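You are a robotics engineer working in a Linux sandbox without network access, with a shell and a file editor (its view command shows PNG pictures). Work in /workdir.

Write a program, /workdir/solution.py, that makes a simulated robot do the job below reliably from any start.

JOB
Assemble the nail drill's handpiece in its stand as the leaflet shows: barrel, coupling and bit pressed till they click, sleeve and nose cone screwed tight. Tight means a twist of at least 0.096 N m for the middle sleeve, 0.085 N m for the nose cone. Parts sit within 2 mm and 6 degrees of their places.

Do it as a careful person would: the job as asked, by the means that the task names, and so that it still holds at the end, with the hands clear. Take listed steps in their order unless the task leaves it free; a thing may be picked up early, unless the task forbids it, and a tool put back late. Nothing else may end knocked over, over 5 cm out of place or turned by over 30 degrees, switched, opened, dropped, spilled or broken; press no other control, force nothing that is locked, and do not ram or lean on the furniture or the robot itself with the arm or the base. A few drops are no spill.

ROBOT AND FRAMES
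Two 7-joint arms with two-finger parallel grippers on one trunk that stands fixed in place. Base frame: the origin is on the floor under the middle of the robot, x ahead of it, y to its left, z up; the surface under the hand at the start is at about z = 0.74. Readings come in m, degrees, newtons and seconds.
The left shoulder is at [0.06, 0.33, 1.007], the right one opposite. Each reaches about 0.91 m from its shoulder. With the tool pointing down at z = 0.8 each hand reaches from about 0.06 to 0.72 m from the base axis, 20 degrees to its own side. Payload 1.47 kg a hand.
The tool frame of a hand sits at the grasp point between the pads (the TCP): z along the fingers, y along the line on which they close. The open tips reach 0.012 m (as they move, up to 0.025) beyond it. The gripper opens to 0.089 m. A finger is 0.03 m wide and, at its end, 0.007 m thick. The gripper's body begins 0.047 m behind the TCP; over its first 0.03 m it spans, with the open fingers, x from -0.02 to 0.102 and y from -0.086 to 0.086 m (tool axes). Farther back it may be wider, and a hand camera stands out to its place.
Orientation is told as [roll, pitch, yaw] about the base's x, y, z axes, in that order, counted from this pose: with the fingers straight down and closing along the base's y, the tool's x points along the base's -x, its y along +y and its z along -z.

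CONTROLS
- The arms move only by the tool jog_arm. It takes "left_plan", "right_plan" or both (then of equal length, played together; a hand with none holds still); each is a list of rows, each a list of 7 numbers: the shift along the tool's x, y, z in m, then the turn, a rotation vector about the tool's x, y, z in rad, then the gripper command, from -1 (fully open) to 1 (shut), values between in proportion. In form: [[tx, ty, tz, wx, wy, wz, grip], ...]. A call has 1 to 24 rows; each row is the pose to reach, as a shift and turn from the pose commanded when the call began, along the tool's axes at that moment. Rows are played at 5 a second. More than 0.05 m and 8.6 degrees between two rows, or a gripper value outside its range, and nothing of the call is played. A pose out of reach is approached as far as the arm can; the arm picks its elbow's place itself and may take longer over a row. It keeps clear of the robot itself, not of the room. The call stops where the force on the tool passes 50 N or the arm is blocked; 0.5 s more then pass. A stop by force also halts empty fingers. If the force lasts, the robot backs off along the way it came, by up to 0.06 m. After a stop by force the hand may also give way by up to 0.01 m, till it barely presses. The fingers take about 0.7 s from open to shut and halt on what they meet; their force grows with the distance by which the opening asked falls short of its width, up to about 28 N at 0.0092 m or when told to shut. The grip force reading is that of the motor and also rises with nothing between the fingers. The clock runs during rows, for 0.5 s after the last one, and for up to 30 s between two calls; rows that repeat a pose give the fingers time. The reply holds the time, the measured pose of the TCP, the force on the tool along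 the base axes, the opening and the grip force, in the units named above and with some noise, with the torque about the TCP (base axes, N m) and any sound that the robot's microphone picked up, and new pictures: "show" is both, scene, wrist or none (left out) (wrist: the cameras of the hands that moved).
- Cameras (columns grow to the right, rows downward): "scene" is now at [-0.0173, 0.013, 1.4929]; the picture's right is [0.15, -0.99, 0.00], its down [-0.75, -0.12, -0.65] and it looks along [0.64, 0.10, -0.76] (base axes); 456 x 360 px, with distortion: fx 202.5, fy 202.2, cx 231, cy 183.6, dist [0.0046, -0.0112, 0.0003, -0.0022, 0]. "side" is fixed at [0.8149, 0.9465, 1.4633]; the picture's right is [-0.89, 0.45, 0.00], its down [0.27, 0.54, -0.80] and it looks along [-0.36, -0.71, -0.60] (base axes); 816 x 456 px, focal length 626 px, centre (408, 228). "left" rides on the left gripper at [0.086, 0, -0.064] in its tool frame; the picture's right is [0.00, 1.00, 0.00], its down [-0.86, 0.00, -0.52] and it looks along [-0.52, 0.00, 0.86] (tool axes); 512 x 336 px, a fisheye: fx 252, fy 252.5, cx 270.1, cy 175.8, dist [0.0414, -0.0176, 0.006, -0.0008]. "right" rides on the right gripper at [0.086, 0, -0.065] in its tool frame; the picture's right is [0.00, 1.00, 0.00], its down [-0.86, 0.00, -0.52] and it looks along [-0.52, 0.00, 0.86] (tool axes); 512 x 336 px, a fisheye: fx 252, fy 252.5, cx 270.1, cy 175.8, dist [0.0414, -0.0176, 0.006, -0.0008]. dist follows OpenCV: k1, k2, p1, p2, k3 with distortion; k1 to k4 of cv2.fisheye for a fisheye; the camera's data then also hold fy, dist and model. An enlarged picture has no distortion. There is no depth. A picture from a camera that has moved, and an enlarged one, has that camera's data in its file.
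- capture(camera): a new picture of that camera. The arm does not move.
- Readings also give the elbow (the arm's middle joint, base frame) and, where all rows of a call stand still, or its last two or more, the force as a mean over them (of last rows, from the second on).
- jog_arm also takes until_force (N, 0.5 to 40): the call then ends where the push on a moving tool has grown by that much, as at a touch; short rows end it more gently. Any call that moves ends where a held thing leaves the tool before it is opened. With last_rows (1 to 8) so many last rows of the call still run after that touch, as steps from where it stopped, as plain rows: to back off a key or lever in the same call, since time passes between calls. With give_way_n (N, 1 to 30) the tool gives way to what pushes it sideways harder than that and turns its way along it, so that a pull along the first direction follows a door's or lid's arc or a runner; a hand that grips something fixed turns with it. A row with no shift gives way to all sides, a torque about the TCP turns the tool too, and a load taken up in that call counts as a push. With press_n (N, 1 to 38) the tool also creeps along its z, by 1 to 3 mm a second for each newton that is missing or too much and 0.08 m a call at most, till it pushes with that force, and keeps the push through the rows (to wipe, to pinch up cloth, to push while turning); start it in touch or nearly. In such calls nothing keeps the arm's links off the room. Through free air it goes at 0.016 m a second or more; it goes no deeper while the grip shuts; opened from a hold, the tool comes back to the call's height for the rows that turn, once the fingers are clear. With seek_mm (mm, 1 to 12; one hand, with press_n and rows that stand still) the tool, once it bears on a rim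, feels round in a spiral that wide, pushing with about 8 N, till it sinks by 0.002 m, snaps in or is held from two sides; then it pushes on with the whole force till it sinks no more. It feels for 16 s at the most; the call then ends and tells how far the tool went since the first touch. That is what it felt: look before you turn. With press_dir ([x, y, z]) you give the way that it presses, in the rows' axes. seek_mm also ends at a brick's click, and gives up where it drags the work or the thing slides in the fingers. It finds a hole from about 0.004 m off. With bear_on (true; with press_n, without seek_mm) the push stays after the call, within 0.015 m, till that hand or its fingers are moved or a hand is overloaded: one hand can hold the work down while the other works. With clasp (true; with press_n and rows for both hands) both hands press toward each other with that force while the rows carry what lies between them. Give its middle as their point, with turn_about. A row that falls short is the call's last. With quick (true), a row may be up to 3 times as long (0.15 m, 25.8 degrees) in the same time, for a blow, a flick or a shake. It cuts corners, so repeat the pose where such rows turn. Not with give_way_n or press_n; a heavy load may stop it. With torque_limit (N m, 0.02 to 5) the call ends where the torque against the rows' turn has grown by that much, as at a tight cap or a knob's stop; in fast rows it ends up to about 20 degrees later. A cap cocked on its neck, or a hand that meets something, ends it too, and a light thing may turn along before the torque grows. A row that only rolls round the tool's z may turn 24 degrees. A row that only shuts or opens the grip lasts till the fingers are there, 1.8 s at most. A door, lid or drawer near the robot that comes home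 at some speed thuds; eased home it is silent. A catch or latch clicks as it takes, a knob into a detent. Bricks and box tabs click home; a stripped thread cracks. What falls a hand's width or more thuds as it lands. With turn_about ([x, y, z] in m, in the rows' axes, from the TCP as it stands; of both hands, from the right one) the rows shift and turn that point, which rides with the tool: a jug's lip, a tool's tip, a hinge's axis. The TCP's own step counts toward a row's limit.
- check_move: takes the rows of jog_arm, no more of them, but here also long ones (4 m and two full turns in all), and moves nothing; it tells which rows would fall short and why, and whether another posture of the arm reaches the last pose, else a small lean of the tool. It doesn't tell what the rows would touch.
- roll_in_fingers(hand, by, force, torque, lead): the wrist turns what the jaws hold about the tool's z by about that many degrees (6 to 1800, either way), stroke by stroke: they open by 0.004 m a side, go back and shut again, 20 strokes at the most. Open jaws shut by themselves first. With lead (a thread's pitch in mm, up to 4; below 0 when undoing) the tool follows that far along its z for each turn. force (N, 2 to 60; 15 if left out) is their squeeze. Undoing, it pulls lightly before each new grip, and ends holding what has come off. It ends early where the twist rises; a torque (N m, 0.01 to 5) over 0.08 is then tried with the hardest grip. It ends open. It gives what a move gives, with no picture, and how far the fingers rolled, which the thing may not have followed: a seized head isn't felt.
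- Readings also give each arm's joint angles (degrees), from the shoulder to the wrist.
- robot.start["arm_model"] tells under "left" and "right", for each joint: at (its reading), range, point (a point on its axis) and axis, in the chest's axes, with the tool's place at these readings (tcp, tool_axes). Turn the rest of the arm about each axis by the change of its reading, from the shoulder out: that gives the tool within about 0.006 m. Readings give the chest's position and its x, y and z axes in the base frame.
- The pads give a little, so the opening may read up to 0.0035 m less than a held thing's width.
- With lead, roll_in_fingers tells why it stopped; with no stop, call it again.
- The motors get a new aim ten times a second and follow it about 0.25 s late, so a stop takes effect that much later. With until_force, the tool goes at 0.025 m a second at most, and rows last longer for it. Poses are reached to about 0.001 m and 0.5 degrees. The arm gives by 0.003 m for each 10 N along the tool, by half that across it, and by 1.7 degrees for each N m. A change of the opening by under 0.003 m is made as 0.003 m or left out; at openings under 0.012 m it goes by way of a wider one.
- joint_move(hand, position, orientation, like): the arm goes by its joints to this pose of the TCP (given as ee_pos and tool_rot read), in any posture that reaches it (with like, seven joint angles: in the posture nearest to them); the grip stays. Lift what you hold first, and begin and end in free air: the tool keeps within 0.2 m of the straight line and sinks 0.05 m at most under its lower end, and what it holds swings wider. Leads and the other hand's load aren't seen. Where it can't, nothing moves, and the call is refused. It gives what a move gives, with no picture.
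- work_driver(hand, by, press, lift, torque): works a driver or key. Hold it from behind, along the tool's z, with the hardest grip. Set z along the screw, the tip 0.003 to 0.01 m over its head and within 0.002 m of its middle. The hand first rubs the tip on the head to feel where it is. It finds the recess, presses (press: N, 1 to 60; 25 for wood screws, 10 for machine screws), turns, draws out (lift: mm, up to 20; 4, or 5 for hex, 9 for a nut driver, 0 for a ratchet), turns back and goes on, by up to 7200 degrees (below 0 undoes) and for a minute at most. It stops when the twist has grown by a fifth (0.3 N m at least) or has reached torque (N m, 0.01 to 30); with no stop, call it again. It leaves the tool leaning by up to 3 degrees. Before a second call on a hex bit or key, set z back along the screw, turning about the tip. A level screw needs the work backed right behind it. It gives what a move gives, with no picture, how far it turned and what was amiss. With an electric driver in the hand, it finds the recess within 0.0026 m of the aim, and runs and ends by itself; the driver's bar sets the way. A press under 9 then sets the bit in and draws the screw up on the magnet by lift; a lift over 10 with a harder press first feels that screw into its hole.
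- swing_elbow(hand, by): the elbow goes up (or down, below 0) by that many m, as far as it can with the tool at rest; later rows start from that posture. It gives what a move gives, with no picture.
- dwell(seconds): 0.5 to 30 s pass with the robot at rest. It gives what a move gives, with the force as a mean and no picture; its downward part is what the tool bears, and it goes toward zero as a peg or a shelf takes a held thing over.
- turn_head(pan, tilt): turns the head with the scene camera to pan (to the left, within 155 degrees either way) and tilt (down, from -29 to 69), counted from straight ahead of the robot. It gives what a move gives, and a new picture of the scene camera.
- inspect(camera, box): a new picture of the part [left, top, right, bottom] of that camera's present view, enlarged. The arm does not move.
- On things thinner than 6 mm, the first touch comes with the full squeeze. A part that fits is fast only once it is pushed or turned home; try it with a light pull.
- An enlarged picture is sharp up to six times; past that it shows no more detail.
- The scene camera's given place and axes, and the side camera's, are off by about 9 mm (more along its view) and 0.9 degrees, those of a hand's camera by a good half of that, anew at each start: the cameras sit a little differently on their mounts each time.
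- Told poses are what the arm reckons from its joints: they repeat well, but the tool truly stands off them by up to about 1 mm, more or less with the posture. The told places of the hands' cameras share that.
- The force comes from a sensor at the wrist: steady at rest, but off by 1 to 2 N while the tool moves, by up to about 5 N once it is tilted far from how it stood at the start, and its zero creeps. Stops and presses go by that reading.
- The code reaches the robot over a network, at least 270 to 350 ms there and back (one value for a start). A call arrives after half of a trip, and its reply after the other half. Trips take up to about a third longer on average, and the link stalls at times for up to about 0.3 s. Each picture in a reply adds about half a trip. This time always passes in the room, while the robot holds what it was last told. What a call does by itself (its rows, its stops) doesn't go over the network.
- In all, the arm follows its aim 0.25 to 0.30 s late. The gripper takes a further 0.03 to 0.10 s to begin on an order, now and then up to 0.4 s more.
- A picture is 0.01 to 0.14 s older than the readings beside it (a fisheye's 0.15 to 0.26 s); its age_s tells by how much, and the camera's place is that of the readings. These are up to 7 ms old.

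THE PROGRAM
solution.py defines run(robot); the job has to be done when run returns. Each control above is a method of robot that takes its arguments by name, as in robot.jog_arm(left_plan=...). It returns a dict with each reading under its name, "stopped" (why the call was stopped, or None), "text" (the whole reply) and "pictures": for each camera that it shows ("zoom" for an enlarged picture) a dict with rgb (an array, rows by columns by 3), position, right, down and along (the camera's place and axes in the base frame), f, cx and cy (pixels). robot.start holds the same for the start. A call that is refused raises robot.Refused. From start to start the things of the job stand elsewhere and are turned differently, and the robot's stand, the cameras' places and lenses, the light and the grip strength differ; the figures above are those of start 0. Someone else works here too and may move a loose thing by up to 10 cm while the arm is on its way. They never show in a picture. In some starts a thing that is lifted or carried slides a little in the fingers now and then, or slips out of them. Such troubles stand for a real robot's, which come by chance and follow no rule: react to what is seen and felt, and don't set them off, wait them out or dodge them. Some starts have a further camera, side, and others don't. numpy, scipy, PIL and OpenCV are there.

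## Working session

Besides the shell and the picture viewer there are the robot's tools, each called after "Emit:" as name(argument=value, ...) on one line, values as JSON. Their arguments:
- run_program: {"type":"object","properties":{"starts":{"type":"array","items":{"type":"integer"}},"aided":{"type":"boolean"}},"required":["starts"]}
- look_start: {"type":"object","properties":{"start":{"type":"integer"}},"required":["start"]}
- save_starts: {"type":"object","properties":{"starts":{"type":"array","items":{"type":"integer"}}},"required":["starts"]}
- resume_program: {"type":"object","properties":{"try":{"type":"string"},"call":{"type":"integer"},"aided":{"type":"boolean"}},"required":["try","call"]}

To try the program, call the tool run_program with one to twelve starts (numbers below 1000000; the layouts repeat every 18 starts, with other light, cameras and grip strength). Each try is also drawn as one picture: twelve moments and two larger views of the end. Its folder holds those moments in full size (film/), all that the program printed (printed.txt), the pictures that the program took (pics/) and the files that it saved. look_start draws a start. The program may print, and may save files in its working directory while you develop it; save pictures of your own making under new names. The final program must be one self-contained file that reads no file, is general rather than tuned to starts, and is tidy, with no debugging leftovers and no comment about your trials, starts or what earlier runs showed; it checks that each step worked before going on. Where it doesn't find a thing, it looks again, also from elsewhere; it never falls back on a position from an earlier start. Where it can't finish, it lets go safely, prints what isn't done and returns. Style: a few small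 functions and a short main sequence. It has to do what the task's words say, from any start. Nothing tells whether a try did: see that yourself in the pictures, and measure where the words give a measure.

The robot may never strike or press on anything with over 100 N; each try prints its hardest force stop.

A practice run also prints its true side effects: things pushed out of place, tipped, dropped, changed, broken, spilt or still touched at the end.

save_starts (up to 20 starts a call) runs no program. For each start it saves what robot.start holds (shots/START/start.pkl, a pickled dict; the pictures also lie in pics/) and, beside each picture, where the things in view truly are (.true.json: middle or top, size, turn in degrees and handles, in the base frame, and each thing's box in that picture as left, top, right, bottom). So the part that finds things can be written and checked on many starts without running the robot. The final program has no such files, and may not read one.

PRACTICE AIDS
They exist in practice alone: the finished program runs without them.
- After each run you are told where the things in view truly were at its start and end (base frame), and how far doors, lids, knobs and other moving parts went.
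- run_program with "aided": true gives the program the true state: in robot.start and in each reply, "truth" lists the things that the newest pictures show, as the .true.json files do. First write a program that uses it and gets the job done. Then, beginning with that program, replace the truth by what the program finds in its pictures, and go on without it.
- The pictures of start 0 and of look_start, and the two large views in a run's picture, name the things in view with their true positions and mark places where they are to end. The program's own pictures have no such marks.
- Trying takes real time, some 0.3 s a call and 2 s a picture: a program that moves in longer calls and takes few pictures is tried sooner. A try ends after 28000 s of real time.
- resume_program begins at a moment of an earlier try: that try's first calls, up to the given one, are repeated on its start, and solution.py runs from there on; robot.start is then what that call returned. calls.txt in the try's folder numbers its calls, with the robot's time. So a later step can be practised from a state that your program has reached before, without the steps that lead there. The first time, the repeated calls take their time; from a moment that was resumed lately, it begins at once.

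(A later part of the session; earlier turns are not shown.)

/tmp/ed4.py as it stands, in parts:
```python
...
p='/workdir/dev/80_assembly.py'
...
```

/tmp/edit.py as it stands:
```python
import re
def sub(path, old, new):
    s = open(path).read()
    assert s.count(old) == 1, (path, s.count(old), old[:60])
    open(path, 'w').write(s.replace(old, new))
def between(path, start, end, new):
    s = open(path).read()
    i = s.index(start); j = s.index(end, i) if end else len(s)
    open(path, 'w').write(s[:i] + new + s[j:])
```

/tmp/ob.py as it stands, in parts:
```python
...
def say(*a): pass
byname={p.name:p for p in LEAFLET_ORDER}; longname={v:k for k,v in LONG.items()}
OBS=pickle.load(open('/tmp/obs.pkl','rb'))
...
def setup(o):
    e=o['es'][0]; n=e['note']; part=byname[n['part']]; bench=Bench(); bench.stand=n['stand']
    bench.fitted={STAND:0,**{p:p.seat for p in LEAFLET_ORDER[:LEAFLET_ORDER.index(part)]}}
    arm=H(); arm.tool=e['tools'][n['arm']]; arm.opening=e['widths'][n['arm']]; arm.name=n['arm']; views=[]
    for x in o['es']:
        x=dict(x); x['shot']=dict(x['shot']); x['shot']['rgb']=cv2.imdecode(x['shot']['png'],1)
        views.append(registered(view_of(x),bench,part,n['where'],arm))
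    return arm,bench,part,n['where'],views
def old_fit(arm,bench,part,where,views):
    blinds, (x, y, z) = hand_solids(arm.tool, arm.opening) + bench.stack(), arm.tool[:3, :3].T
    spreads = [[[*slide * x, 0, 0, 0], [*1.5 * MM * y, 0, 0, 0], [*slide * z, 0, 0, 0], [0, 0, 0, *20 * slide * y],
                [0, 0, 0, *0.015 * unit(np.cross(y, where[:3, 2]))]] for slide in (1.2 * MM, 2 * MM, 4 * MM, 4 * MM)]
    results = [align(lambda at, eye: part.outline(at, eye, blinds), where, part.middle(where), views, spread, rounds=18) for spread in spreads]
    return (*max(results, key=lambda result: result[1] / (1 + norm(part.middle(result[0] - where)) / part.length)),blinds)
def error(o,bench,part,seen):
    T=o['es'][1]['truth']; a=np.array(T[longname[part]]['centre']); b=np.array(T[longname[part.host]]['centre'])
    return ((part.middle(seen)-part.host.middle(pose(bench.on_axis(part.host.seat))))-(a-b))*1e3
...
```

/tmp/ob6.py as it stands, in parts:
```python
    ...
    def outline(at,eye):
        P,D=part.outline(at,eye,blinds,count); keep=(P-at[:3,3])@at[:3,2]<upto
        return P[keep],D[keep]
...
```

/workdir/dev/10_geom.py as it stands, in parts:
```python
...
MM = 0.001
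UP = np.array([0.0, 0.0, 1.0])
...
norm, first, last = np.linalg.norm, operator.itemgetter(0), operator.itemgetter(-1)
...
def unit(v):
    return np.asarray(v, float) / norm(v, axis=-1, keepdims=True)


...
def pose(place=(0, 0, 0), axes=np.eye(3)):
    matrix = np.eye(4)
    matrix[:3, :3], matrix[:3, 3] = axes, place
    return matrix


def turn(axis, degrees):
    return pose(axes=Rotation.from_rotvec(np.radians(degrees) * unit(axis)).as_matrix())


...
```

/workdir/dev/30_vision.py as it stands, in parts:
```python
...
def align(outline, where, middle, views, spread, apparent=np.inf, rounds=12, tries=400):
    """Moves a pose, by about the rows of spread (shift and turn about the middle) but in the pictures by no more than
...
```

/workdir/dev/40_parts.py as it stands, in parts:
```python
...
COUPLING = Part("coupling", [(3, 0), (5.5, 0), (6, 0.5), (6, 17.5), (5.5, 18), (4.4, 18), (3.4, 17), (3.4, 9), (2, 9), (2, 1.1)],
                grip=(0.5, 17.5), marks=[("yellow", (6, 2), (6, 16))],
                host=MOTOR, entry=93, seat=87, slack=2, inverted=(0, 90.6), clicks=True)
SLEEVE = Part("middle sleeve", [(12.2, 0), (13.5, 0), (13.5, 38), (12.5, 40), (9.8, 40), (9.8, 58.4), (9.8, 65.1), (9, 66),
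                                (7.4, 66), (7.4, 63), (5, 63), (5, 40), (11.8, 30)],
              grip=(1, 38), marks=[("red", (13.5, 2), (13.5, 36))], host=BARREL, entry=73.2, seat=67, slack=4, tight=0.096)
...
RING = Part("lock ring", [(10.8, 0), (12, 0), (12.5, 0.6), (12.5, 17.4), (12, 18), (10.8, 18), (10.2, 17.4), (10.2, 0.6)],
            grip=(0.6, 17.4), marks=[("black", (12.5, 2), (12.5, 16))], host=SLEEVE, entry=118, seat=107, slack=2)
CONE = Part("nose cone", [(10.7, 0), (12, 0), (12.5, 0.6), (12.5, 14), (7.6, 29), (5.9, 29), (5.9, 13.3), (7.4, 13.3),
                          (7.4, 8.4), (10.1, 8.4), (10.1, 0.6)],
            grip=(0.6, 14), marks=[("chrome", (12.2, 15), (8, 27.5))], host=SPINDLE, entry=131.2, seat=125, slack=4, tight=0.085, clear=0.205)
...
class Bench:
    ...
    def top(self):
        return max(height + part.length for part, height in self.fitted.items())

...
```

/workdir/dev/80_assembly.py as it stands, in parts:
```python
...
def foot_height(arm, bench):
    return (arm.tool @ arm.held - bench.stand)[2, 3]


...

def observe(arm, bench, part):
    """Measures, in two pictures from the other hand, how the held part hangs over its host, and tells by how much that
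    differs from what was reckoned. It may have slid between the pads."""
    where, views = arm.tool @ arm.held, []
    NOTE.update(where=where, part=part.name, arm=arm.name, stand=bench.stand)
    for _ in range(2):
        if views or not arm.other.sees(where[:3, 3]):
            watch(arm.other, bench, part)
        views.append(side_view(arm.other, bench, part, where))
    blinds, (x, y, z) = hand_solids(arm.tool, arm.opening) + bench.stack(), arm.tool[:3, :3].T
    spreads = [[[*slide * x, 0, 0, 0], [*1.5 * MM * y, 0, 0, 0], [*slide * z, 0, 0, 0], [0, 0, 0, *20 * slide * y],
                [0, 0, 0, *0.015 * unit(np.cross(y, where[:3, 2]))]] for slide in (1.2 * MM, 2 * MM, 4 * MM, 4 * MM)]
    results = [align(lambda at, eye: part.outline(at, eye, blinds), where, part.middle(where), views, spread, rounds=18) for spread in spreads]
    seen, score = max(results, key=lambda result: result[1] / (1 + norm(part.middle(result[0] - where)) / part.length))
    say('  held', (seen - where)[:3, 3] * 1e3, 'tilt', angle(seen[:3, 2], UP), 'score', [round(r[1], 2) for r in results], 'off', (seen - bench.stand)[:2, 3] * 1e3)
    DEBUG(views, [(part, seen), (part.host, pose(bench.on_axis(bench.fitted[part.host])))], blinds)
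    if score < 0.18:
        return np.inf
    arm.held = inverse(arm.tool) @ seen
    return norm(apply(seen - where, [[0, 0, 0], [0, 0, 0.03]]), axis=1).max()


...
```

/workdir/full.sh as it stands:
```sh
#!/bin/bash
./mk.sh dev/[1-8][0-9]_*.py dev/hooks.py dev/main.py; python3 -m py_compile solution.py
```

```bash
cd /workdir && cat dev/45_scene.py dev/50_seeing.py
```

```text
# ---------------------------------------------------------------- finding things in pictures

def placements(xs, ys, z, yaws=(0,)):
    poses = np.repeat([turn(UP, yaw) for yaw in yaws], len(xs) * len(ys), 0)
    poses[:, :3, 3] = np.tile(grid(xs, ys, [z]), (len(yaws), 1))
    return poses


def best_placement(view, feature, inside, outside, poses):
    """Of many poses, the one that best puts some points where a feature of the picture is high and others where it is low."""
    feature = cv2.GaussianBlur(feature.astype(np.float32), (0, 0), 1.5)
    high, low = (sample(feature, view.pixels(apply(poses, points))) for points in (inside, outside))
    return poses[np.sqrt(np.clip(high - low, 0, None) * (high * low != 0)).mean(1).argmax()]


def slid(view, part, where, reach):
    """The level shift of a pose, within some reach, that best suits a view, led by its score."""
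    steps = np.arange(-reach, reach, 2 * MM)
    shifts = grid(steps, steps, *[[0]] * 4)
    match = Match(view, *part.outline(where, view.eye, count=120), part.middle(where))
    scores = match.sums(shifts, 4 * MM * np.eye(6)[:2]) / max(match.count, 20)
    return scores.max(), pose(shifts[scores.argmax(), :3]) @ where


def cloth(view, scale):
    """The pixels of a heap of pink cloth, at a scale in pixels to the millimetre."""
    red, green, blue = np.moveaxis((view.rgb + 5) / view.white, 2, 0)
    mask = binary_fill_holes((red > 1.12 * green) & (blue > 1.02 * green)).astype(np.uint8)
    for operation, size in ((cv2.MORPH_CLOSE, 12), (cv2.MORPH_OPEN, 34), (cv2.MORPH_DILATE, 6)):
        mask = cv2.morphologyEx(mask, operation, disc(size * scale))
    return mask


def disc(size):
    return cv2.getStructuringElement(cv2.MORPH_ELLIPSE, (int(size) | 1,) * 2)


def white_in(view, bench):
    """The colour in which a camera sees white, judged from the board."""
    colours = view.colours(apply(bench.board, grid(*np.outer(BOARD[:2] - 0.01, np.linspace(-1, 1, 30)), [0])))
    return np.sqrt(3) * unit(np.median(unit(colours[colours.all(1)]), 0) / BOARD_TINT)


def read_scene(view, bench):
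    """Places the board, the stand, the leaflet and any heap of cloth roughly, and tells whether their outlines are there."""
    red, _, blue = np.moveaxis(np.log(view.rgb + 5), 2, 0)
    xs, ys, yaws = np.arange(0.42, 0.8, 0.01), np.arange(-0.3, 0.35, 0.01), range(-20, 21, 4)
    board = best_placement(view, blue - red, rim(BOARD, -0.014), rim(BOARD, 0.014), placements(xs, ys, bench.table + 2 * BOARD[2], yaws))
    board, board_score = fit_lines(BOARD_LINES, board, [view], 0.004, 1.5)
    leaflet = best_placement(view, blue, *(apply(LEAFLET_LEAN, rim(LEAFLET, gap)) for gap in (-0.012, 0.012)),
                             placements(xs[:25] - xs[0] + board[0, 3] + 0.08, ys, bench.table, yaws))
    leaflet, leaflet_score = fit_lines(LEAFLET_LINES, leaflet, [view], 0.006, 2)
    anchors = apply(board, grid(np.arange(-0.16, 0.17, 0.08), np.arange(-0.24, 0.25, 0.08), [STAND_FOOT]))
    stand = max((slid(view, STAND, pose(anchor), 0.045) for anchor in anchors), key=first)[1]
    stand, stand_score = fit(STAND, stand, [view], 0.003, rise=1e-4)
    say('  scene', board_score, leaflet_score, stand_score)
    if min(board_score, leaflet_score, stand_score) < 0.1:
        return False
    bench.board, bench.leaflet, bench.stand = board, leaflet, stand
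    view.white = white_in(view, bench)
    ground, scale = view.ground(bench.table + 0.055), MM * view.focal / norm(board[:3, 3] - view.eye)
    depth = cv2.distanceTransform(cloth(view, scale) & (ground[..., 0] < 0.95), cv2.DIST_L2, 5)
    middle = ground.reshape(-1, 3)[depth.argmax()]
    radius = depth.max() * norm(middle - view.eye) / view.focal
    bench.clutter = [Solid(pose([*middle[:2], bench.table]), share * radius, height)
                     for share, height in ((1, 0.04), (0.87, 0.07), (0.72, 0.1), (0.55, 0.13)) if radius > 0.04]
    return True


def lumps(view, bench, hand):
    """Places in a view from above where edges of all directions meet that no known thing accounts for,
    each with its strength. Thin bright lettering is rubbed out first."""
    ground, middle = view.ground(bench.table + 0.018), len(view.rgb) // 2
    scale = MM * view.focal / norm(ground[middle, middle] - view.eye)
    rubbed = cv2.morphologyEx(view.rgb, cv2.MORPH_OPEN, disc(3.6 * scale))
    vectors = edge_vectors(np.where((view.rgb - rubbed).min(2, keepdims=True) > 0.5 * np.ptp(view.rgb - rubbed, axis=2)[..., None],
                                    rubbed, view.rgb))
    vectors /= (norm(vectors, axis=2) + 5)[..., None]
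    known = [solid for solid in bench.things() if solid not in bench.clutter]
    known += [Solid(pose(corner), 4 * MM, 9 * MM) for corner in apply(bench.board, rim(BOARD, 0, 1))]
    vectors[view.cover(known, 2.5 * MM) | view.cover(hand, 6 * MM) | (cloth(view, scale) > 0)] = 0
    mixed = (cv2.GaussianBlur(norm(vectors, axis=2), (0, 0), 8 * scale)
             - norm(cv2.GaussianBlur(vectors, (0, 0), 8 * scale), axis=2)).astype(np.float32)
    peaks = (mixed == cv2.dilate(mixed, np.ones((int(25 * scale),) * 2))) & (mixed > 0.12)
    peaks &= (ground[..., 0] > 0.3) & (abs(ground[..., 1]) < 0.62)
    return sorted(zip(mixed[peaks], ground[peaks]), key=first, reverse=True)


def resting(part, axis, floor):
    """A part's pose with its middle over a point of the floor and its lowest edge on that."""
    radii, heights = part.section.T
    lowest = (heights * axis[2] - radii * norm(axis[:2])).min()
    return along(floor - lowest * UP - axis * [1, 1, 0] * part.length / 2, axis)


def flipped(part, where, pivot=None):
    """A part turned end over end about a point at some height in it, or else about the middle of its grip."""
    return where @ pose(2 * (part.grip.mean() if pivot is None else pivot) * UP) @ turn([1, 0, 0], 180)


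def judged(bench, part, where, views, shift, tilt, apparent):
    """A part's pose fitted to the views, led by a score for its outline and its colour."""
    blinds = [solid for solid in bench.things(part) if solid.distance(part.middle(where)) < 0.06]
    where, score = fit(part, where, views, shift, tilt, blinds=blinds, apparent=apparent, rounds=18)
    return score * part.likeness(where, views, blinds), part, where


def weight(guess):
    """A guess's score, favouring a large part over a small one that fits a piece of it."""
    score, part, _ = guess
    return score * (part.length + 2 * part.radius) ** 0.25


def guesses(bench, part, view, place):
    """The likeliest poses in one view of a part near a place: standing, lying or leaning."""
    floor, short = bench.floor(place), part.length < 0.035
    lying = [apply(turn(np.cross(view.eye - place, axis), dip), axis)
             for axis in map(heading, range(0, 360, 12 if short else 6)) for dip in (-18, 0, 18)]
    leaning = [heading(azimuth, 62) for azimuth in range(0, 360, 45) if short]
    starts = []
    for axes, reach, count in (([UP, -UP], 0.03, 2), (lying, part.length / 2 + 0.012, 4), (leaning, 0.025, 1)):
        found = sorted((slid(view, part, resting(part, axis, floor), reach) for axis in axes), key=first)[-60:]
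        found.sort(key=lambda guess: guess[0] * part.likeness(guess[1], [view], []))
        starts += [where for _, where in found[-count:]]
    return [judged(bench, part, where, [view], 0.007, 14, 0.0015) for where in starts]


def holder_guesses(bench, views, place):
    """The poses in which parts would stand in or on their holders near a place."""
    return [judged(bench, part, pose(bench.holder(part) + rise * MM * UP), views, 0.002, 4, 0.0015)
            for part in LEAFLET_ORDER if part not in bench.fitted and norm((bench.holder(part) - place)[:2]) < 0.03
            for rise in (0, HOLDERS[part][3])]


def sinking(part, where, solids):
    """How far a part seems to sink into any of the solids."""
    return max(0, -clearance(solids, apply(where, rings(part.section, 30))[None], 0)[0])


def right_way_round(where, view):
    """Above zero if the end of the coupling that a view shows has the bore that a pose has there, wide or narrow.
    The wide one is darker than its mouth nearly all round."""
    facing = unit(view.eye - where[:3, 3]) @ where[:3, 2]
    middles = grid(*[np.arange(-1.2, 1.3, 0.4)] * 2, [17 if facing > 0 else 1])[:, None]
    bore, mouth = (sample(view.rgb[..., 1], view.pixels(apply(where, MM * (middles + rings([(radius, 0)], 24))))) + 9
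                   for radius in (2.8, 4.4))
    return facing ** 3 * (np.percentile(np.log(mouth / bore), 35, axis=1).max() - 0.5)


def confirmed(bench, found, views):
    """The best of the guesses, either way round and at any depth along the first view's line of sight. It scores
    nothing if it lies within another part, or if it also fits farther along its axis, as on a long straight edge."""
    def likely(guess):
        return weight(guess) * np.clip(1.3 - sinking(*guess[1:], bench.surfaces()) / 0.008, 0.3, 1)

    found, tried = sorted(found, key=weight), []
    rivals = {guess[1]: guess for guess in found[:-2] if guess[1] is not found[-1][1]}
    for _, part, where in found[-2:] + sorted(rivals.values(), key=weight)[-2:]:
        sight = unit(part.middle(where) - views[0].eye)
        tried += [judged(bench, part, pose(depth * sight) @ start, views, 0.004, 8, 0.002)
                  for start in (where, flipped(part, where, part.length / 2)) for depth in (-0.008, 0, 0.008)]
    _, part, where = max(tried, key=likely)
    fine = [judged(bench, part, start, views, 0.0007, 2, 0.0005)
            for start in [where, where] + [flipped(part, where, pivot) for pivot in (None, 0, part.length / 2, part.length)]]
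    confirmed.tried = tried + fine
    score, part, where = max(fine, key=likely)
    if part is COUPLING and sum(right_way_round(where, view) for view in views) < 0:
        where = flipped(part, where)
    beyond = max(judged(bench, part, where @ pose(share * part.length * UP), views, 0.0003, 0.5, 0.0005)[0] for share in (-0.8, 0.8))
    return score * (beyond < 0.45 * score and sinking(part, where, bench.parts(without=part)) < 6 * MM), part, where


# ---------------------------------------------------------------- looking

def park(arm, bench):
    """Takes a hand back to its own side, out of the other's way and of the head's view."""
    if norm((arm.tool - arm.rest)[:3, 3]) > 0.01:
        arm.reach([arm.rest], bench.solids())


def aim(arm, bench, target, directions, distance, costs=0.0, subject=None, headroom=0.0):
    """Points a hand's camera at a target from the easiest of some directions that leave the view of it free."""
    rays = target + np.array(directions)[:, None] * np.linspace(0.025, distance, 40)[:, None]
    free = clearance(bench.things(subject) + arm.other.solids(), rays, 0.0)
    costs = costs + np.clip(3 - free / 0.005, 0, 9)
    goals = np.array([arm.looks(target, direction, distance) for direction in directions])
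    arm.reach(goals.reshape(-1, 4, 4), bench.solids() + [bench.layer(headroom)], np.repeat(costs, goals.shape[1]), room=0.015)


def look(arm, bench, target, directions, distance, size, costs=0.0, subject=None):
    """A picture of a target, taken from over the height of any part that has not been found yet."""
    park(arm.other, bench)
    aim(arm, bench, target, directions, distance, costs, subject, headroom=0.07)
    return arm.picture(target, size)


def look_down(arm, bench, target, size):
    return look(arm, bench, target, [heading(azimuth, 76) for azimuth in (180, 135, 225)], 1.15 * size, size)


def overview(rig, bench):
    """Reads the layout of the table with the head's camera."""
    for arm in rig.arms:
        park(arm, bench)
    for pan in (0, 15, -15):
        shot = rig.call("turn_head", pan=pan, tilt=48)["pictures"]["scene"]
        bounds = View(shot).pixels([(0.55, 0.6, bench.table), (0.55, -0.6, bench.table), (0.3, 0, bench.table), (1.05, 0, 1.05)])
        box = np.clip([bounds.min(0), bounds.max(0)], 0, shot["rgb"].shape[1::-1]).astype(int).ravel().tolist()
        if read_scene(View(rig.call("inspect", camera="scene", box=box)["pictures"]["zoom"]), bench):
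            return
    raise Trouble("the lesson board, the stand and the leaflet were not all seen")


def calibrate(rig, bench):
    """Finds how the hands' cameras sit on their mounts, and where the stand is, from views all round the stand."""
    def misfits(guess):
        seen = np.array([tool @ twist(guess[6 * hand:]) @ stand for hand, tool, stand in sightings])
        return np.r_[(seen[:, :3, 3] - guess[12:]).ravel() / (0.6 * MM), seen[:, :2, 2].ravel() / 0.003,
                     guess[:12] / np.repeat([0.005, 0.009] * 2, 3)]

    sightings = []
    for hand, arm in enumerate(rig.arms):
        count = 0
        for azimuth, elevation, distance in ((0, 70, 0.3), (90, 45, 0.22), (20, 42, 0.2), (60, 28, 0.23), (0, 21, 0.26)):
            directions = [heading(180 - arm.side * (azimuth + off), elevation + up) for up in (0, 8) for off in (0, -12, 12)]
            view = look(arm, bench, STAND.middle(bench.stand), directions, distance, 0.16 if count else 0.32, [0, 0.5, 0.5, 2, 2, 2], STAND)
            rough = bench.stand if count else slid(view, STAND, bench.stand, 0.11)[1]
            where, score = max((fit(STAND, rough, [view], shift, 0.6, blinds=bench.stack(STAND), rounds=21)
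                                for shift in (0.003, 0.006, 0.012)), key=last)
            say('  calib', arm.name, azimuth, elevation, where[:3, 3], score)
            if score > 0.25:
                sightings.append((hand, arm.tool, inverse(arm.tool @ arm.mount_error) @ where))
                solution = least_squares(misfits, np.r_[np.zeros(12), where[:3, 3]], loss="soft_l1", x_scale=0.005).x
                arm.mount_error, bench.stand, count = twist(solution[6 * hand:]), pose(solution[12:]), count + 1
        if count < 4:
            raise Trouble("the stand was not seen well enough")
    rig.left.mount_error = twist(solution)
    say('  calibrated', solution, abs(misfits(solution)[:3 * len(sightings)] * 0.6).max())


def get_bearings(rig, bench):
    """Finds the stand, the board and the leaflet: roughly with the head, then closely with each hand."""
    TAG[0] = 'scene'
    overview(rig, bench)
    TAG[0] = 'calib'
    before, views = bench.stand, []
    calibrate(rig, bench)
    error = bench.stand @ inverse(before)
    bench.table, bench.board, bench.leaflet = bench.table + error[2, 3], error @ bench.board, error @ bench.leaflet
    bench.clutter = [Solid(error @ solid.where, *solid.half) for solid in bench.clutter]
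    TAG[0] = 'board'
    for arm in rig.arms[::-1]:
        views.append(look_down(arm, bench, apply(bench.board, [0.04, arm.side * 0.17, 0]), 0.3))
        arm.white = white_in(views[-1], bench)
        say('  white', arm.white)
    for lines, shifts in ((BOARD_LINES, (2, 3, 5)), (HOLDER_LINES, (1, 2, 3)), (BOARD_LINES, (0.5,))):
        bench.board = max((fit_lines(lines, bench.board, views, shift * MM, shift / 5) for shift in shifts), key=last)[0]
    bench.leaflet = fit_lines(LEAFLET_LINES, bench.leaflet, views, 0.004, 1)[0]


def nearer(rig, place):
    return rig.left if place[1] > 0 else rig.right


def close_look(arm, bench, target, directions, size, costs=0.0, subject=None):
    """A picture of a loose part, in which cloth and the known things count for nothing."""
    view = look(arm, bench, target, directions, 0.2, size, costs, subject)
    known = [solid for solid in bench.things()[1:] if solid not in bench.clutter and max(solid.half) > 5 * MM]
    view.ignored = view.cover(known, MM) | (cloth(view, MM * view.focal / 0.2) > 0)
    return view


def examine(arm, bench, place):
    """Tells from two close views which part is at a place, if any, and notes its pose."""
    TAG[0] = 'examine'; NOTE.update(place=place, loose={p.name: w for p, w in bench.loose.items()})
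    view = close_look(arm, bench, place, [heading(azimuth, 58) for azimuth in range(0, 360, 30)], 0.14)
    found = [guess for part in LEAFLET_ORDER if part not in bench.fitted for guess in guesses(bench, part, view, place)]
    score, part, where = max(found + holder_guesses(bench, [view], place), key=weight)
    say('  examine', arm.name, place, part.name, score)
    if score < 0.16:
        return
    sides = np.array([heading(azimuth, elevation) for azimuth in range(0, 360, 30) for elevation in (32, 44)])
    costs = 8 * (sides @ unit(view.eye - place)) ** 4 + 4 * sides[:, 2] + 3 * (1 - abs(sides @ where[:3, 2])) * (part is COUPLING)
    TAG[0] = 'second'
    views = [view, close_look(arm, bench, part.middle(where), sides, 0.1, costs, part)]
    score, part, where = confirmed(bench, found + holder_guesses(bench, views, place), views)
    tell_found(score, part, where, confirmed.tried)
    if score > (0.35 if part in bench.loose else part.clear):
        where = flipped(part, where) if part is RING and where[2, 2] < 0 else where
        bench.loose[part] = pose(sinking(part, where, bench.surfaces()) * UP) @ where
        bench.clutter = [solid for solid in bench.clutter if solid.distance(part.middle(where)) > 0.025]


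def cocked(part, where):
    """A pose on the stack and, for a part so short that it can sit askew there, the same leaning every way."""
    azimuths = range(0, 360, 45) if part.length < 0.02 else []
    return [where] + [pose(2 * MM * UP) @ where @ turn(heading(azimuth), 18) for azimuth in azimuths]


def loosen(arm, bench, part):
    """Notes how a part that sits wrongly on the stack lies there, so that it will be taken off again."""
    where = pose(bench.on_axis(bench.fitted.pop(part)))
    views = [close_look(arm, bench, part.middle(where), [heading(180 - arm.side * (azimuth + off), elevation) for off in (0, -15, 15)], 0.1)
             for azimuth, elevation in ((0, 55), (80, 25))]
    score, _, seen = confirmed(bench, [judged(bench, part, start, views, 0.002, 8, 0.002) for start in cocked(part, where)], views)
    say('  loosen', score, (seen - where)[:3, 3] * 1e3, seen[:3, 2])
    if score > 0.19:
        bench.loose[part] = seen
    else:
        bench.lose(part, where[:3, 3])


def survey(rig, bench, stations, least):
    """The places, strongest first, where pictures from over some stations show something unknown."""
    for station in stations:
        arm = nearer(rig, station)
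        TAG[0] = 'survey'; NOTE.update(loose={p.name: w for p, w in bench.loose.items()})
        with contextlib.suppress(Trouble):
            found = lumps(look_down(arm, bench, station, 0.28), bench, hand_solids(arm.tool, arm.opening))
            say('  survey', station, [round(float(s), 2) for s, _ in found[:8]])
            yield from (place for strength, place in found if strength > least)


def leads(rig, bench, wanted):
    """Where to look for parts: where they last were, round the board, on their holders, and all over the table."""
    latest = [bench.lost[part] for part in wanted if part in bench.lost]
    close = apply(bench.board, [(x * side, y, 0) for y, side in ((-0.33, 1), (-0.11, -1), (0.11, 1), (0.33, -1)) for x in (-0.1, 0.1)])
    wide = grid([0.42, 0.6, 0.78], np.arange(-0.5, 0.51, 0.2), [bench.table])
    if latest:
        close, wide = (sorted(stations, key=lambda station: norm(station - latest[0])) for stations in (close, wide))
    yield from latest
    yield from survey(rig, bench, latest, 0.19)
    yield from survey(rig, bench, close, 0.27)
    yield from (bench.holder(part) + 0.015 * UP for part in wanted if part not in bench.loose)
    yield from survey(rig, bench, wide, 0.2)


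def search(rig, bench, wanted):
    """Looks until the wanted parts are found or no place is left to look at."""
    tried = []
    for place in leads(rig, bench, wanted):
        if clearance(bench.parts(), place[None, None], 0)[0] > 0.008 and sum(norm(place - other) < 0.015 for other in tried) < 2:
            tried.append(place)
            with contextlib.suppress(Trouble):
                examine(nearer(rig, place), bench, place)
        if all(part in bench.loose for part in wanted):
            return


def find(rig, bench, part):
    """Looks for a part whose place is not known. If it is nowhere, it may have been taken for another one,
    so all are looked for afresh."""
    wanted = [part]
    for _ in range(3):
        if part not in bench.loose:
            search(rig, bench, wanted)
        if part in bench.loose:
            return
        wanted, bench.loose = [other for other in LEAFLET_ORDER if other not in bench.fitted], {}
    raise Missing(f"the {part.name} was not found")
```

```bash
cd /workdir && cat dev/60_grasp.py dev/70_handling.py
```

```text
# ---------------------------------------------------------------- grasps

# How the open fingers may come down round a part: the gap on either side and the shift to one side in mm, and a cost.
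# A shift lets a finger pass between a lying part and something next to it.
ENTRIES = np.array([(4.5, 0, 0), (2, 0, 0.8), (4.5, 3.5, 1.3), (4.5, -3.5, 1.3), (4.5, 5.5, 2.5), (4.5, -5.5, 2.5)])


def grasps(part, slants):
    """Ways to take a part between the pads: tool poses in the part's frame, the kind of each (its slant to the
    part's axis and the camera's side), and a cost that is low for a long hold well inside the pads."""
    found, tip = [], fingertip(2 * part.radius)
    heights = np.arange(*part.grip, 0.25 * MM)
    for kind, (slant, roll) in enumerate(itertools.product(slants, (0, 180))):
        axes = turn([0, 1, 0], 180 - slant) @ turn(UP, roll)
        step = np.clip(part.length / 16, 0.7 * MM, 3 * MM)
        for height, depth in grid(np.arange(part.grip[0] - 9 * MM, part.grip[1] + 11 * MM, step), [1.5, 2.5, 4, 6, 9, 13] if slant else [0]):
            tool = pose([0, 0, height]) @ axes @ pose([0, 0, depth * MM - tip])
            x, _, z = apply(inverse(tool), np.outer(heights, UP)).T
            inside = np.minimum.reduce([15 * MM - abs(x), tip - z, z - tip + 36 * MM, (tip - z + 12.6 * MM - abs(x)) / 1.41])
            hold = 0.25 * MM * (inside > 0.7 * MM).sum()
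            if hold >= min(5 * MM, 0.4 * (part.grip[1] - part.grip[0])) and inside.max() > min(2.4 * MM, 0.4 * part.radius):
                hidden = max(0.0, 8 * MM - heights[inside > 0].min())
                cost = 8 * MM / min(hold, 22 * MM) + 2 * MM / min(inside.max(), 7 * MM) + 90 * hidden + slant / 150
                found.append((tool, kind, cost))
    return [np.array(column) for column in zip(*found)]


def hand_room(tools, opening, solids, near):
    """The clearance of the fingers at many tool poses near one point, and that of the rest of the hand, less a margin."""
    close = [solid for solid in solids if solid.distance(near) < 0.11]
    fingers = finger_balls(opening)
    return np.minimum(clearance(close, apply(tools, fingers[:, :3]), fingers[:, 3]),
                      clearance(solids, apply(tools, HAND_BALLS[:, :3]), HAND_BALLS[:, 3]) - 6 * MM)


def spins(where, azimuths):
    """The same body of revolution, turned about its axis."""
    return np.array([where @ turn(UP, azimuth) for azimuth in azimuths])


def plan_grasp(arm, bench, part, docks, drop, slack, slants, dock_cost=None):
    """The cheapest grasp that suits both where the part lies and one of the docks, the poses in which it may be put
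    down. Gives the cost, the tool's pose for picking, and the opening to come with."""
    where, solids, width = bench.loose[part], bench.solids(without=part), part.width
    relations, kinds, costs = grasps(part, slants)
    room = np.minimum(*(hand_room(pose(slack * UP) @ docks[0] @ relations, opening, solids, docks[0][:3, 3])
                        for opening in (width - MM, width + 3 * MM)))
    costs = costs + np.where(room > 0.7 * MM, 1.5 * MM / np.clip(room, 0.7 * MM, 4 * MM), np.inf)
    options, entries = [], ENTRIES if abs(where[2, 2]) < 0.5 else ENTRIES[:2]
    for kind in np.unique(kinds[np.isfinite(costs)]):
        usable = np.flatnonzero((kinds == kind) & np.isfinite(costs))
        goals = docks @ relations[usable[costs[usable].argmin()]]
        strain = np.maximum(*(arm.chain.postures(pose(up * UP) @ goals, solids)[1] for up in (0, drop)))
        strain += dock_cost(arm, goals) if dock_cost else 0
        docking = strain[hand_room(goals, width, solids, docks[0][:3, 3]) > -slack].min(initial=np.inf)
        for spin in spins(along(where[:3, 3], where[:3, 2], UP + [0.01, 0, 0]), range(0, 360, 10)) if docking < np.inf else []:
            tools = spin @ relations[usable]
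            if tools[0, 2, 2] < -0.25:
                shifted = np.array([tools @ pose([0, aside * MM, 0]) for _, aside, _ in entries])
                openings = width + 2 * MM * entries[:, 0]
                rooms = np.array([hand_room(*entry, solids, where[:3, 3]) for entry in zip(shifted, openings)])
                totals = np.where(rooms > 0.8 * MM, costs[usable] + 3 * MM / np.clip(rooms, 0.8 * MM, 4 * MM) + entries[:, 2:], np.inf)
                best = np.unravel_index(totals.argmin(), totals.shape)
                options.append((totals[best] + 0.5 * docking, shifted[best], openings[best[0]]))
    options = [option for option in options if option[0] < np.inf]
    if not options:
        return np.inf, None, None
    totals, tools, openings = (np.array(column) for column in zip(*options))
    totals += 0.5 * arm.chain.postures(tools, solids)[1] + 0.3 * RANDOM.random(len(totals))
    totals += 1.5 * sum(norm(tools - tool, axis=(1, 2)) < 0.45 for tool in bench.shunned)
    for best in np.argsort(totals)[:np.isfinite(totals).sum()]:
        way = tools[best] @ np.array([pose([0, 0, -back]) for back in (0.005, 0.012, 0.025, 0.04, 0.06)])
        if hand_room(way, openings[best], solids, where[:3, 3]).min() > 0.5 * MM and arm.chain.postures(way[-1:], solids)[1] < np.inf:
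            return totals[best], tools[best], openings[best]
    return np.inf, None, None


def sprawl(arm, tools):
    """A cost for tool poses over the stack that is low where the hand leaves the other one a view across it."""
    wanted = heading(180 - arm.side * 50)
    return 4 * (tools[:, :3, 1] @ wanted) ** 2 + 1 - (tools[:, :3, :3] @ [0.3, 0, -1]) @ wanted


def docks_at(place):
    return spins(pose(place), range(0, 360, 15))


def free_spot(bench, part):
    """A clear place on the table in front of the board that both hands reach."""
    spots = apply(bench.board, grid(np.arange(-0.22, -0.149, 0.02), np.arange(-0.2, 0.21, 0.02), [0.02]))
    costs = norm(spots[:, :2] - [0.45, 0], axis=1) - 5 * np.minimum(clearance(bench.parts(without=part), spots[:, None], 0), 0.09)
    return np.r_[spots[costs.argmin(), :2], bench.table]


def lying_docks(bench, part, rolls, dip=0):
    """Poses of a part that lies on a free spot, first with its top toward the robot. With a dip it rests on the edge
    of its top, leaning so far that it will settle on its side."""
    poses = [resting(part, heading(azimuth, -dip), free_spot(bench, part)) for azimuth in (180, 150, 210, 120, 240, 70, 290)]
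    return np.array([along(where[:3, 3], where[:3, 2], -UP) @ turn(UP, roll) for roll in rolls for where in poses])


def standing_docks(bench, part):
    """Poses of a part that stands on a free spot, if it is stout enough for that."""
    return docks_at(free_spot(bench, part)) if part.length < 8 * part.radius else []


def plan_pick(rig, bench, part, detour):
    """The arm and the grasp for taking a part to the stack or, where none suits both ends of that way, for putting it
    on a free spot, at the cost of a detour. Gives the docks on that spot too, or None."""
    routes = [(0, None, (docks_at(bench.on_axis(part.seat)), bench.drop(part), part.slack, (0, 7, 15, 30, 45, 60, 70, 80, 90), sprawl))]
    stages = [(0, lying_docks(bench, part, (0, -25, 25)), range(45, 136, 15)), (2, standing_docks(bench, part), range(0, 46, 15)),
              (4, lying_docks(bench, part, (0, -25, 25), dip=17), range(60, 151, 15))]
    routes += [(detour + extra, docks, (docks, 0.04, 0, slants)) for extra, docks, slants in stages if len(docks)]
    best = (np.inf,)
    for extra, docks, terms in routes:
        for arm in rig.arms if best[0] > extra + 3 else []:
            cost, *grasp = plan_grasp(arm, bench, part, *terms)
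            say('  plan', arm.name, extra, cost)
            if cost + extra < best[0]:
                best = (cost + extra, arm, grasp, docks)
    if best[0] == np.inf:
        bench.lose(part, part.middle(bench.loose[part]))
        raise Trouble(f"no way was found to take the {part.name}")
    return best[1:]


# ---------------------------------------------------------------- picking and carrying

def take_hold(arm, part, where):
    """Notes how a part sits in the hand: the pads have centred it."""
    held = inverse(arm.tool) @ where
    middle, axis = part.middle(held) * [1, 0, 1], unit(held[:3, 2] * [1, 0, 1])
    arm.held = along(middle - axis * part.length / 2, axis, UP + [1e-3, 0, 0])
    arm.load = np.array([[*apply(arm.held, [0, 0, z]), r] for r, z0, z1 in part.bands
                         for z in np.linspace(min(z0 + r / 2, z1), max(z1 - r / 2, z0), 4)])
    arm.source = arm.tool @ arm.held


def lift(arm, bench, part):
    """Raises a part that was just taken; one that lay behind the leaflet is drawn out sideways first."""
    behind, aside, _ = apply(inverse(bench.leaflet), part.middle(arm.source))
    way_out = np.sign(aside) * max(0, LEAFLET[1] + part.length / 2 + 0.012 - abs(aside)) * (behind > 0) * bench.leaflet[:3, 1]
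    arm.jog(arm.shifted(4 * MM * UP), arm.shifted(4 * MM * UP + way_out), arm.shifted(0.025 * UP + way_out), pace=0.004)
    arm.jog(arm.shifted(0.04 * UP), pace=0.015)


def pick(arm, bench, part, tool, opening):
    """Takes a part up, after a last look at whether it is still there."""
    TAG[0] = 'pick ' + part.name
    where, above = bench.loose[part], tool @ pose([0, 0, -0.06])
    park(arm.other, bench)
    arm.jog(opening=opening)
    arm.reach([above], bench.solids(), room=0)
    blinds = hand_solids(arm.tool, arm.opening) + bench.solids(without=part)
    view = arm.picture(part.middle(where), part.length + 0.03)
    seen, score = fit(part, where, [view], 0.0015, 1.5, 0.0003, blinds)
    say('  last look', score, (part.middle(seen) - part.middle(where)) * 1e3, angle(seen[:3, 2], where[:3, 2]))
    DEBUG([view], [(part, seen)], blinds)
    bench.lose(part, part.middle(where))
    if score < 0.9 * part.clear:
        raise Trouble(f"the {part.name} is not where it was")
    tool = seen @ inverse(where) @ tool
    blocked = arm.jog(tool @ pose([0, 0, -0.025]), pace=0.005, until_force=8)["stopped"]
    blocked = blocked or arm.jog(tool, pace=0.003, until_force=6)["stopped"]
    say('  at grasp', (inverse(tool) @ arm.tool)[:3, 3] * 1e3, arm.reading('contact_force'), blocked)
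    if norm((arm.tool - tool)[:3, 3]) < 3.5 * MM:
        arm.jog(opening=0, hold=1)
    say('  closed', arm.opening, arm.reading('finger_force'), arm.reading('contact_force'))
    if not -3.5 * MM < arm.opening - part.width < 2 * MM:
        arm.jog(opening=opening)
        arm.jog(above, pace=0.01)
        raise Trouble(f"the fingers missed the {part.name}")
    take_hold(arm, part, seen)
    lift(arm, bench, part)
    say('  lifted', arm.opening, arm.reading('contact_force'))


def let_go(arm, part):
    """Opens the fingers a little and draws the hand away."""
    arm.held, arm.load = None, np.zeros((0, 4))
    arm.jog(opening=part.width + 8 * MM, hold=1)
    arm.jog(pose(0.05 * UP) @ arm.tool @ pose([0, 0, -0.015]), pace=0.012)


def put_down(arm, bench, part, docks):
    """Sets the held part down in the easiest of several poses, sooner in the first ones."""
    goals = docks @ inverse(arm.held)
    low = hand_room(goals, part.width, bench.solids(), docks[0][:3, 3]) < -MM
    park(arm.other, bench)
    costs = 3 * goals[:, 2, 2] + 50 * low + np.linspace(0, 4, len(docks))
    goal = goals[arm.reach(pose(0.04 * UP) @ goals, bench.solids(), costs, room=0.005)]
    arm.jog(pose(-2 * MM * UP) @ goal, pace=0.002, until_force=5)
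    say('  put down', (arm.tool - goal)[:3, 3] * 1e3, arm.reading('contact_force'))
    bench.lose(part, part.middle(arm.tool @ arm.held))
    let_go(arm, part)


def fetch(rig, bench, part):
    """Takes a part up in a grasp that suits the stack, by way of the table if need be, and gives the arm that has it."""
    for detour in (6, 12, 18):
        find(rig, bench, part)
        arm, grasp, docks = plan_pick(rig, bench, part, detour)
        say('  grasp', arm.name, grasp[1], (inverse(bench.loose[part]) @ grasp[0])[:3, 2:].T.round(3), 'direct' if docks is None else 'staged')
        bench.shunned.append(grasp[0])
        pick(arm, bench, part, *grasp)
        bench.shunned.clear()
        if docks is None:
            return arm
        put_down(arm, bench, part, docks)
    raise Trouble(f"the {part.name} could not be fetched")


def free_hands(rig, bench, part):
    """Puts a part that is still held down, or notes where it slipped out."""
    for arm in rig.arms:
        if arm.held is not None and arm.opening < 1.2 * MM:
            bench.lose(part, part.middle(arm.tool @ arm.held))
            arm.held, arm.load = None, np.zeros((0, 4))
            arm.jog(opening=0.04)
        if arm.held is not None:
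            arm.jog(arm.shifted((bench.drop(part) + 0.01) * UP), pace=0.01)
            put_down(arm, bench, part, np.array([*standing_docks(bench, part), *lying_docks(bench, part, range(0, 360, 30)), arm.source]))
```

```bash
cd /workdir && cat > /tmp/p1.py <<'EOF'
exec(open('/tmp/edit.py').read())
f='/workdir/dev/80_assembly.py'
sub(f,'''def observe(arm, bench, part):
''','''def foot_fitted(part, where, views, blinds):
    """A part's pose, shifted till its foot suits each of the views in turn."""
    def foot(at, eye):
        points, lines = part.outline(at, eye, blinds, count=700)
        low = (points - at[:3, 3]) @ at[:3, 2] < 4 * MM
        return points[low], lines[low]

    for view in views:
        side = unit(np.cross(where[:3, 3] - view.eye, UP))
        spreads = [[[*shift * side, 0, 0, 0], [0, 0, 0.5 * MM, 0, 0, 0]] for shift in (0.7 * MM, 2 * MM)]
        seen, score = max((align(foot, where, where[:3, 3], [view], spread, rounds=15, tries=200) for spread in spreads), key=last)
        say('    foot', (seen - where)[:3, 3] * 1e3, score)
        if score > 0.1:
            where = pose((seen - where)[:3, 3] * [1, 1, 0.5]) @ where
    return where


def observe(arm, bench, part):
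''')
sub(f,'''    say('  held', (seen - where)''','''    if part in (COUPLING, SLEEVE, RING, CONE) and foot_height(arm, bench) > bench.top():
        seen = foot_fitted(part, seen, views, blinds)
    say('  held', (seen - where)''')
EOF
python3 /tmp/p1.py && ./full.sh && cat /tmp/ob.py /tmp/ob5s.py
```

```text
exec(open('/workdir/dev/off.py').read())
def say(*a): pass
byname={p.name:p for p in LEAFLET_ORDER}; longname={v:k for k,v in LONG.items()}
OBS=pickle.load(open('/tmp/obs.pkl','rb'))
class H: pass
def setup(o):
    e=o['es'][0]; n=e['note']; part=byname[n['part']]; bench=Bench(); bench.stand=n['stand']
    bench.fitted={STAND:0,**{p:p.seat for p in LEAFLET_ORDER[:LEAFLET_ORDER.index(part)]}}
    arm=H(); arm.tool=e['tools'][n['arm']]; arm.opening=e['widths'][n['arm']]; arm.name=n['arm']; views=[]
    for x in o['es']:
        x=dict(x); x['shot']=dict(x['shot']); x['shot']['rgb']=cv2.imdecode(x['shot']['png'],1)
        views.append(registered(view_of(x),bench,part,n['where'],arm))
    return arm,bench,part,n['where'],views
def old_fit(arm,bench,part,where,views):
    blinds, (x, y, z) = hand_solids(arm.tool, arm.opening) + bench.stack(), arm.tool[:3, :3].T
    spreads = [[[*slide * x, 0, 0, 0], [*1.5 * MM * y, 0, 0, 0], [*slide * z, 0, 0, 0], [0, 0, 0, *20 * slide * y],
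                [0, 0, 0, *0.015 * unit(np.cross(y, where[:3, 2]))]] for slide in (1.2 * MM, 2 * MM, 4 * MM, 4 * MM)]
    results = [align(lambda at, eye: part.outline(at, eye, blinds), where, part.middle(where), views, spread, rounds=18) for spread in spreads]
    return (*max(results, key=lambda result: result[1] / (1 + norm(part.middle(result[0] - where)) / part.length)),blinds)
def error(o,bench,part,seen):
    T=o['es'][1]['truth']; a=np.array(T[longname[part]]['centre']); b=np.array(T[longname[part.host]]['centre'])
    return ((part.middle(seen)-part.host.middle(pose(bench.on_axis(part.host.seat))))-(a-b))*1e3
def crop(v,pts,c,half=110,scale=2):
    im=draw(v,pts,scale); u=(v.pixels(c)*scale).astype(int); h=half*scale
    im=np.pad(im,((h,h),(h,h),(0,0))); return im[u[1]:u[1]+2*h,u[0]:u[0]+2*h]
import pickle,numpy as np
np.set_printoptions(precision=2,suppress=True,linewidth=200)
A=[pickle.load(open('/tmp/ob5_%d.pkl'%i,'rb')) for i in (0,1)]
for k in A[0]:
  for m in A[0][k]:
    if m=='id': continue
    E=np.array(A[0][k][m]+A[1].get(k,{}).get(m,[])); d=np.hypot(E[:,0],E[:,1]); print('%-14s %-6s'%(k,m),len(E),'rms',np.sqrt((E**2).mean(0)),'pct',np.percentile(d,[50,75,90,100]),'>1.5:',(d>1.5).sum())
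```

```bash
cd /workdir && cat > /tmp/ob7.py <<'EOF'
exec(open('/tmp/ob.py').read())
SC=[]
def say(*a):
    if 'foot' in a[0]: SC.append((a[2],norm(a[1])))
R={}
for o in [o for o in OBS if byname[o['part']] in (COUPLING,SLEEVE,RING,CONE) and o['run']!='31.81'][int(sys.argv[1])::2]:
    n=o['es'][0]['note']; p=byname[o['part']]
    if (n['where']-n['stand'])[2,3]<max(p.entry+0.004,0.15*(p is CONE)): continue
    try: s=setup(o)
    except Trouble: continue
    arm,bench,part,where,views=s
    seen,sc,blinds=old_fit(*s)
    key=part.name+('33' if o['run'][:2]=='33' else '')
    r=R.setdefault(key,{})
    r.setdefault('id',[]).append((o['run'],o['n']))
    r.setdefault('old',[]).append(error(o,bench,part,seen))
    r.setdefault('new',[]).append(error(o,bench,part,foot_fitted(part,seen,views,blinds)))
pickle.dump(R,open('/tmp/ob5_%s.pkl'%sys.argv[1],'wb'))
SC=np.array(SC); print(np.percentile(SC,[0,5,25,50,75,95,100],axis=0).round(2).T)
EOF
(OMP_NUM_THREADS=1 timeout 560 python3 /tmp/ob7.py 0 & OMP_NUM_THREADS=1 timeout 560 python3 /tmp/ob7.py 1; wait); python3 /tmp/ob5s.py
```

```text
[[0.21 0.29 0.35 0.4  0.48 0.63 0.77]
 [0.01 0.02 0.08 0.15 0.48 1.26 2.54]]
[[0.17 0.29 0.35 0.41 0.5  0.64 0.71]
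 [0.   0.03 0.1  0.19 0.51 1.77 4.7 ]]
coupling       old    26 rms [0.57 0.73 0.5 ] pct [0.85 0.99 1.29 2.17] >1.5: 1
coupling       new    26 rms [0.61 0.67 0.48] pct [0.75 0.92 1.19 2.05] >1.5: 2
middle sleeve  old    28 rms [0.64 0.86 0.38] pct [0.8  1.09 1.67 2.5 ] >1.5: 6
middle sleeve  new    28 rms [0.53 0.61 0.33] pct [0.7  0.95 1.14 1.58] >1.5: 1
lock ring      old    26 rms [0.77 0.41 0.29] pct [0.6  0.86 1.18 2.4 ] >1.5: 2
lock ring      new    26 rms [0.65 0.43 0.31] pct [0.6  0.78 1.08 2.21] >1.5: 1
nose cone      old    42 rms [1.32 1.   0.36] pct [1.36 2.02 2.8  3.53] >1.5: 17
nose cone      new    42 rms [1.09 0.94 0.33] pct [0.76 1.46 2.51 3.96] >1.5: 10
nose cone33    old    9 rms [1.43 0.46 0.36] pct [1.26 1.84 2.15 2.39] >1.5: 4
nose cone33    new    9 rms [0.64 0.58 0.38] pct [0.69 1.   1.27 1.58] >1.5: 1
```

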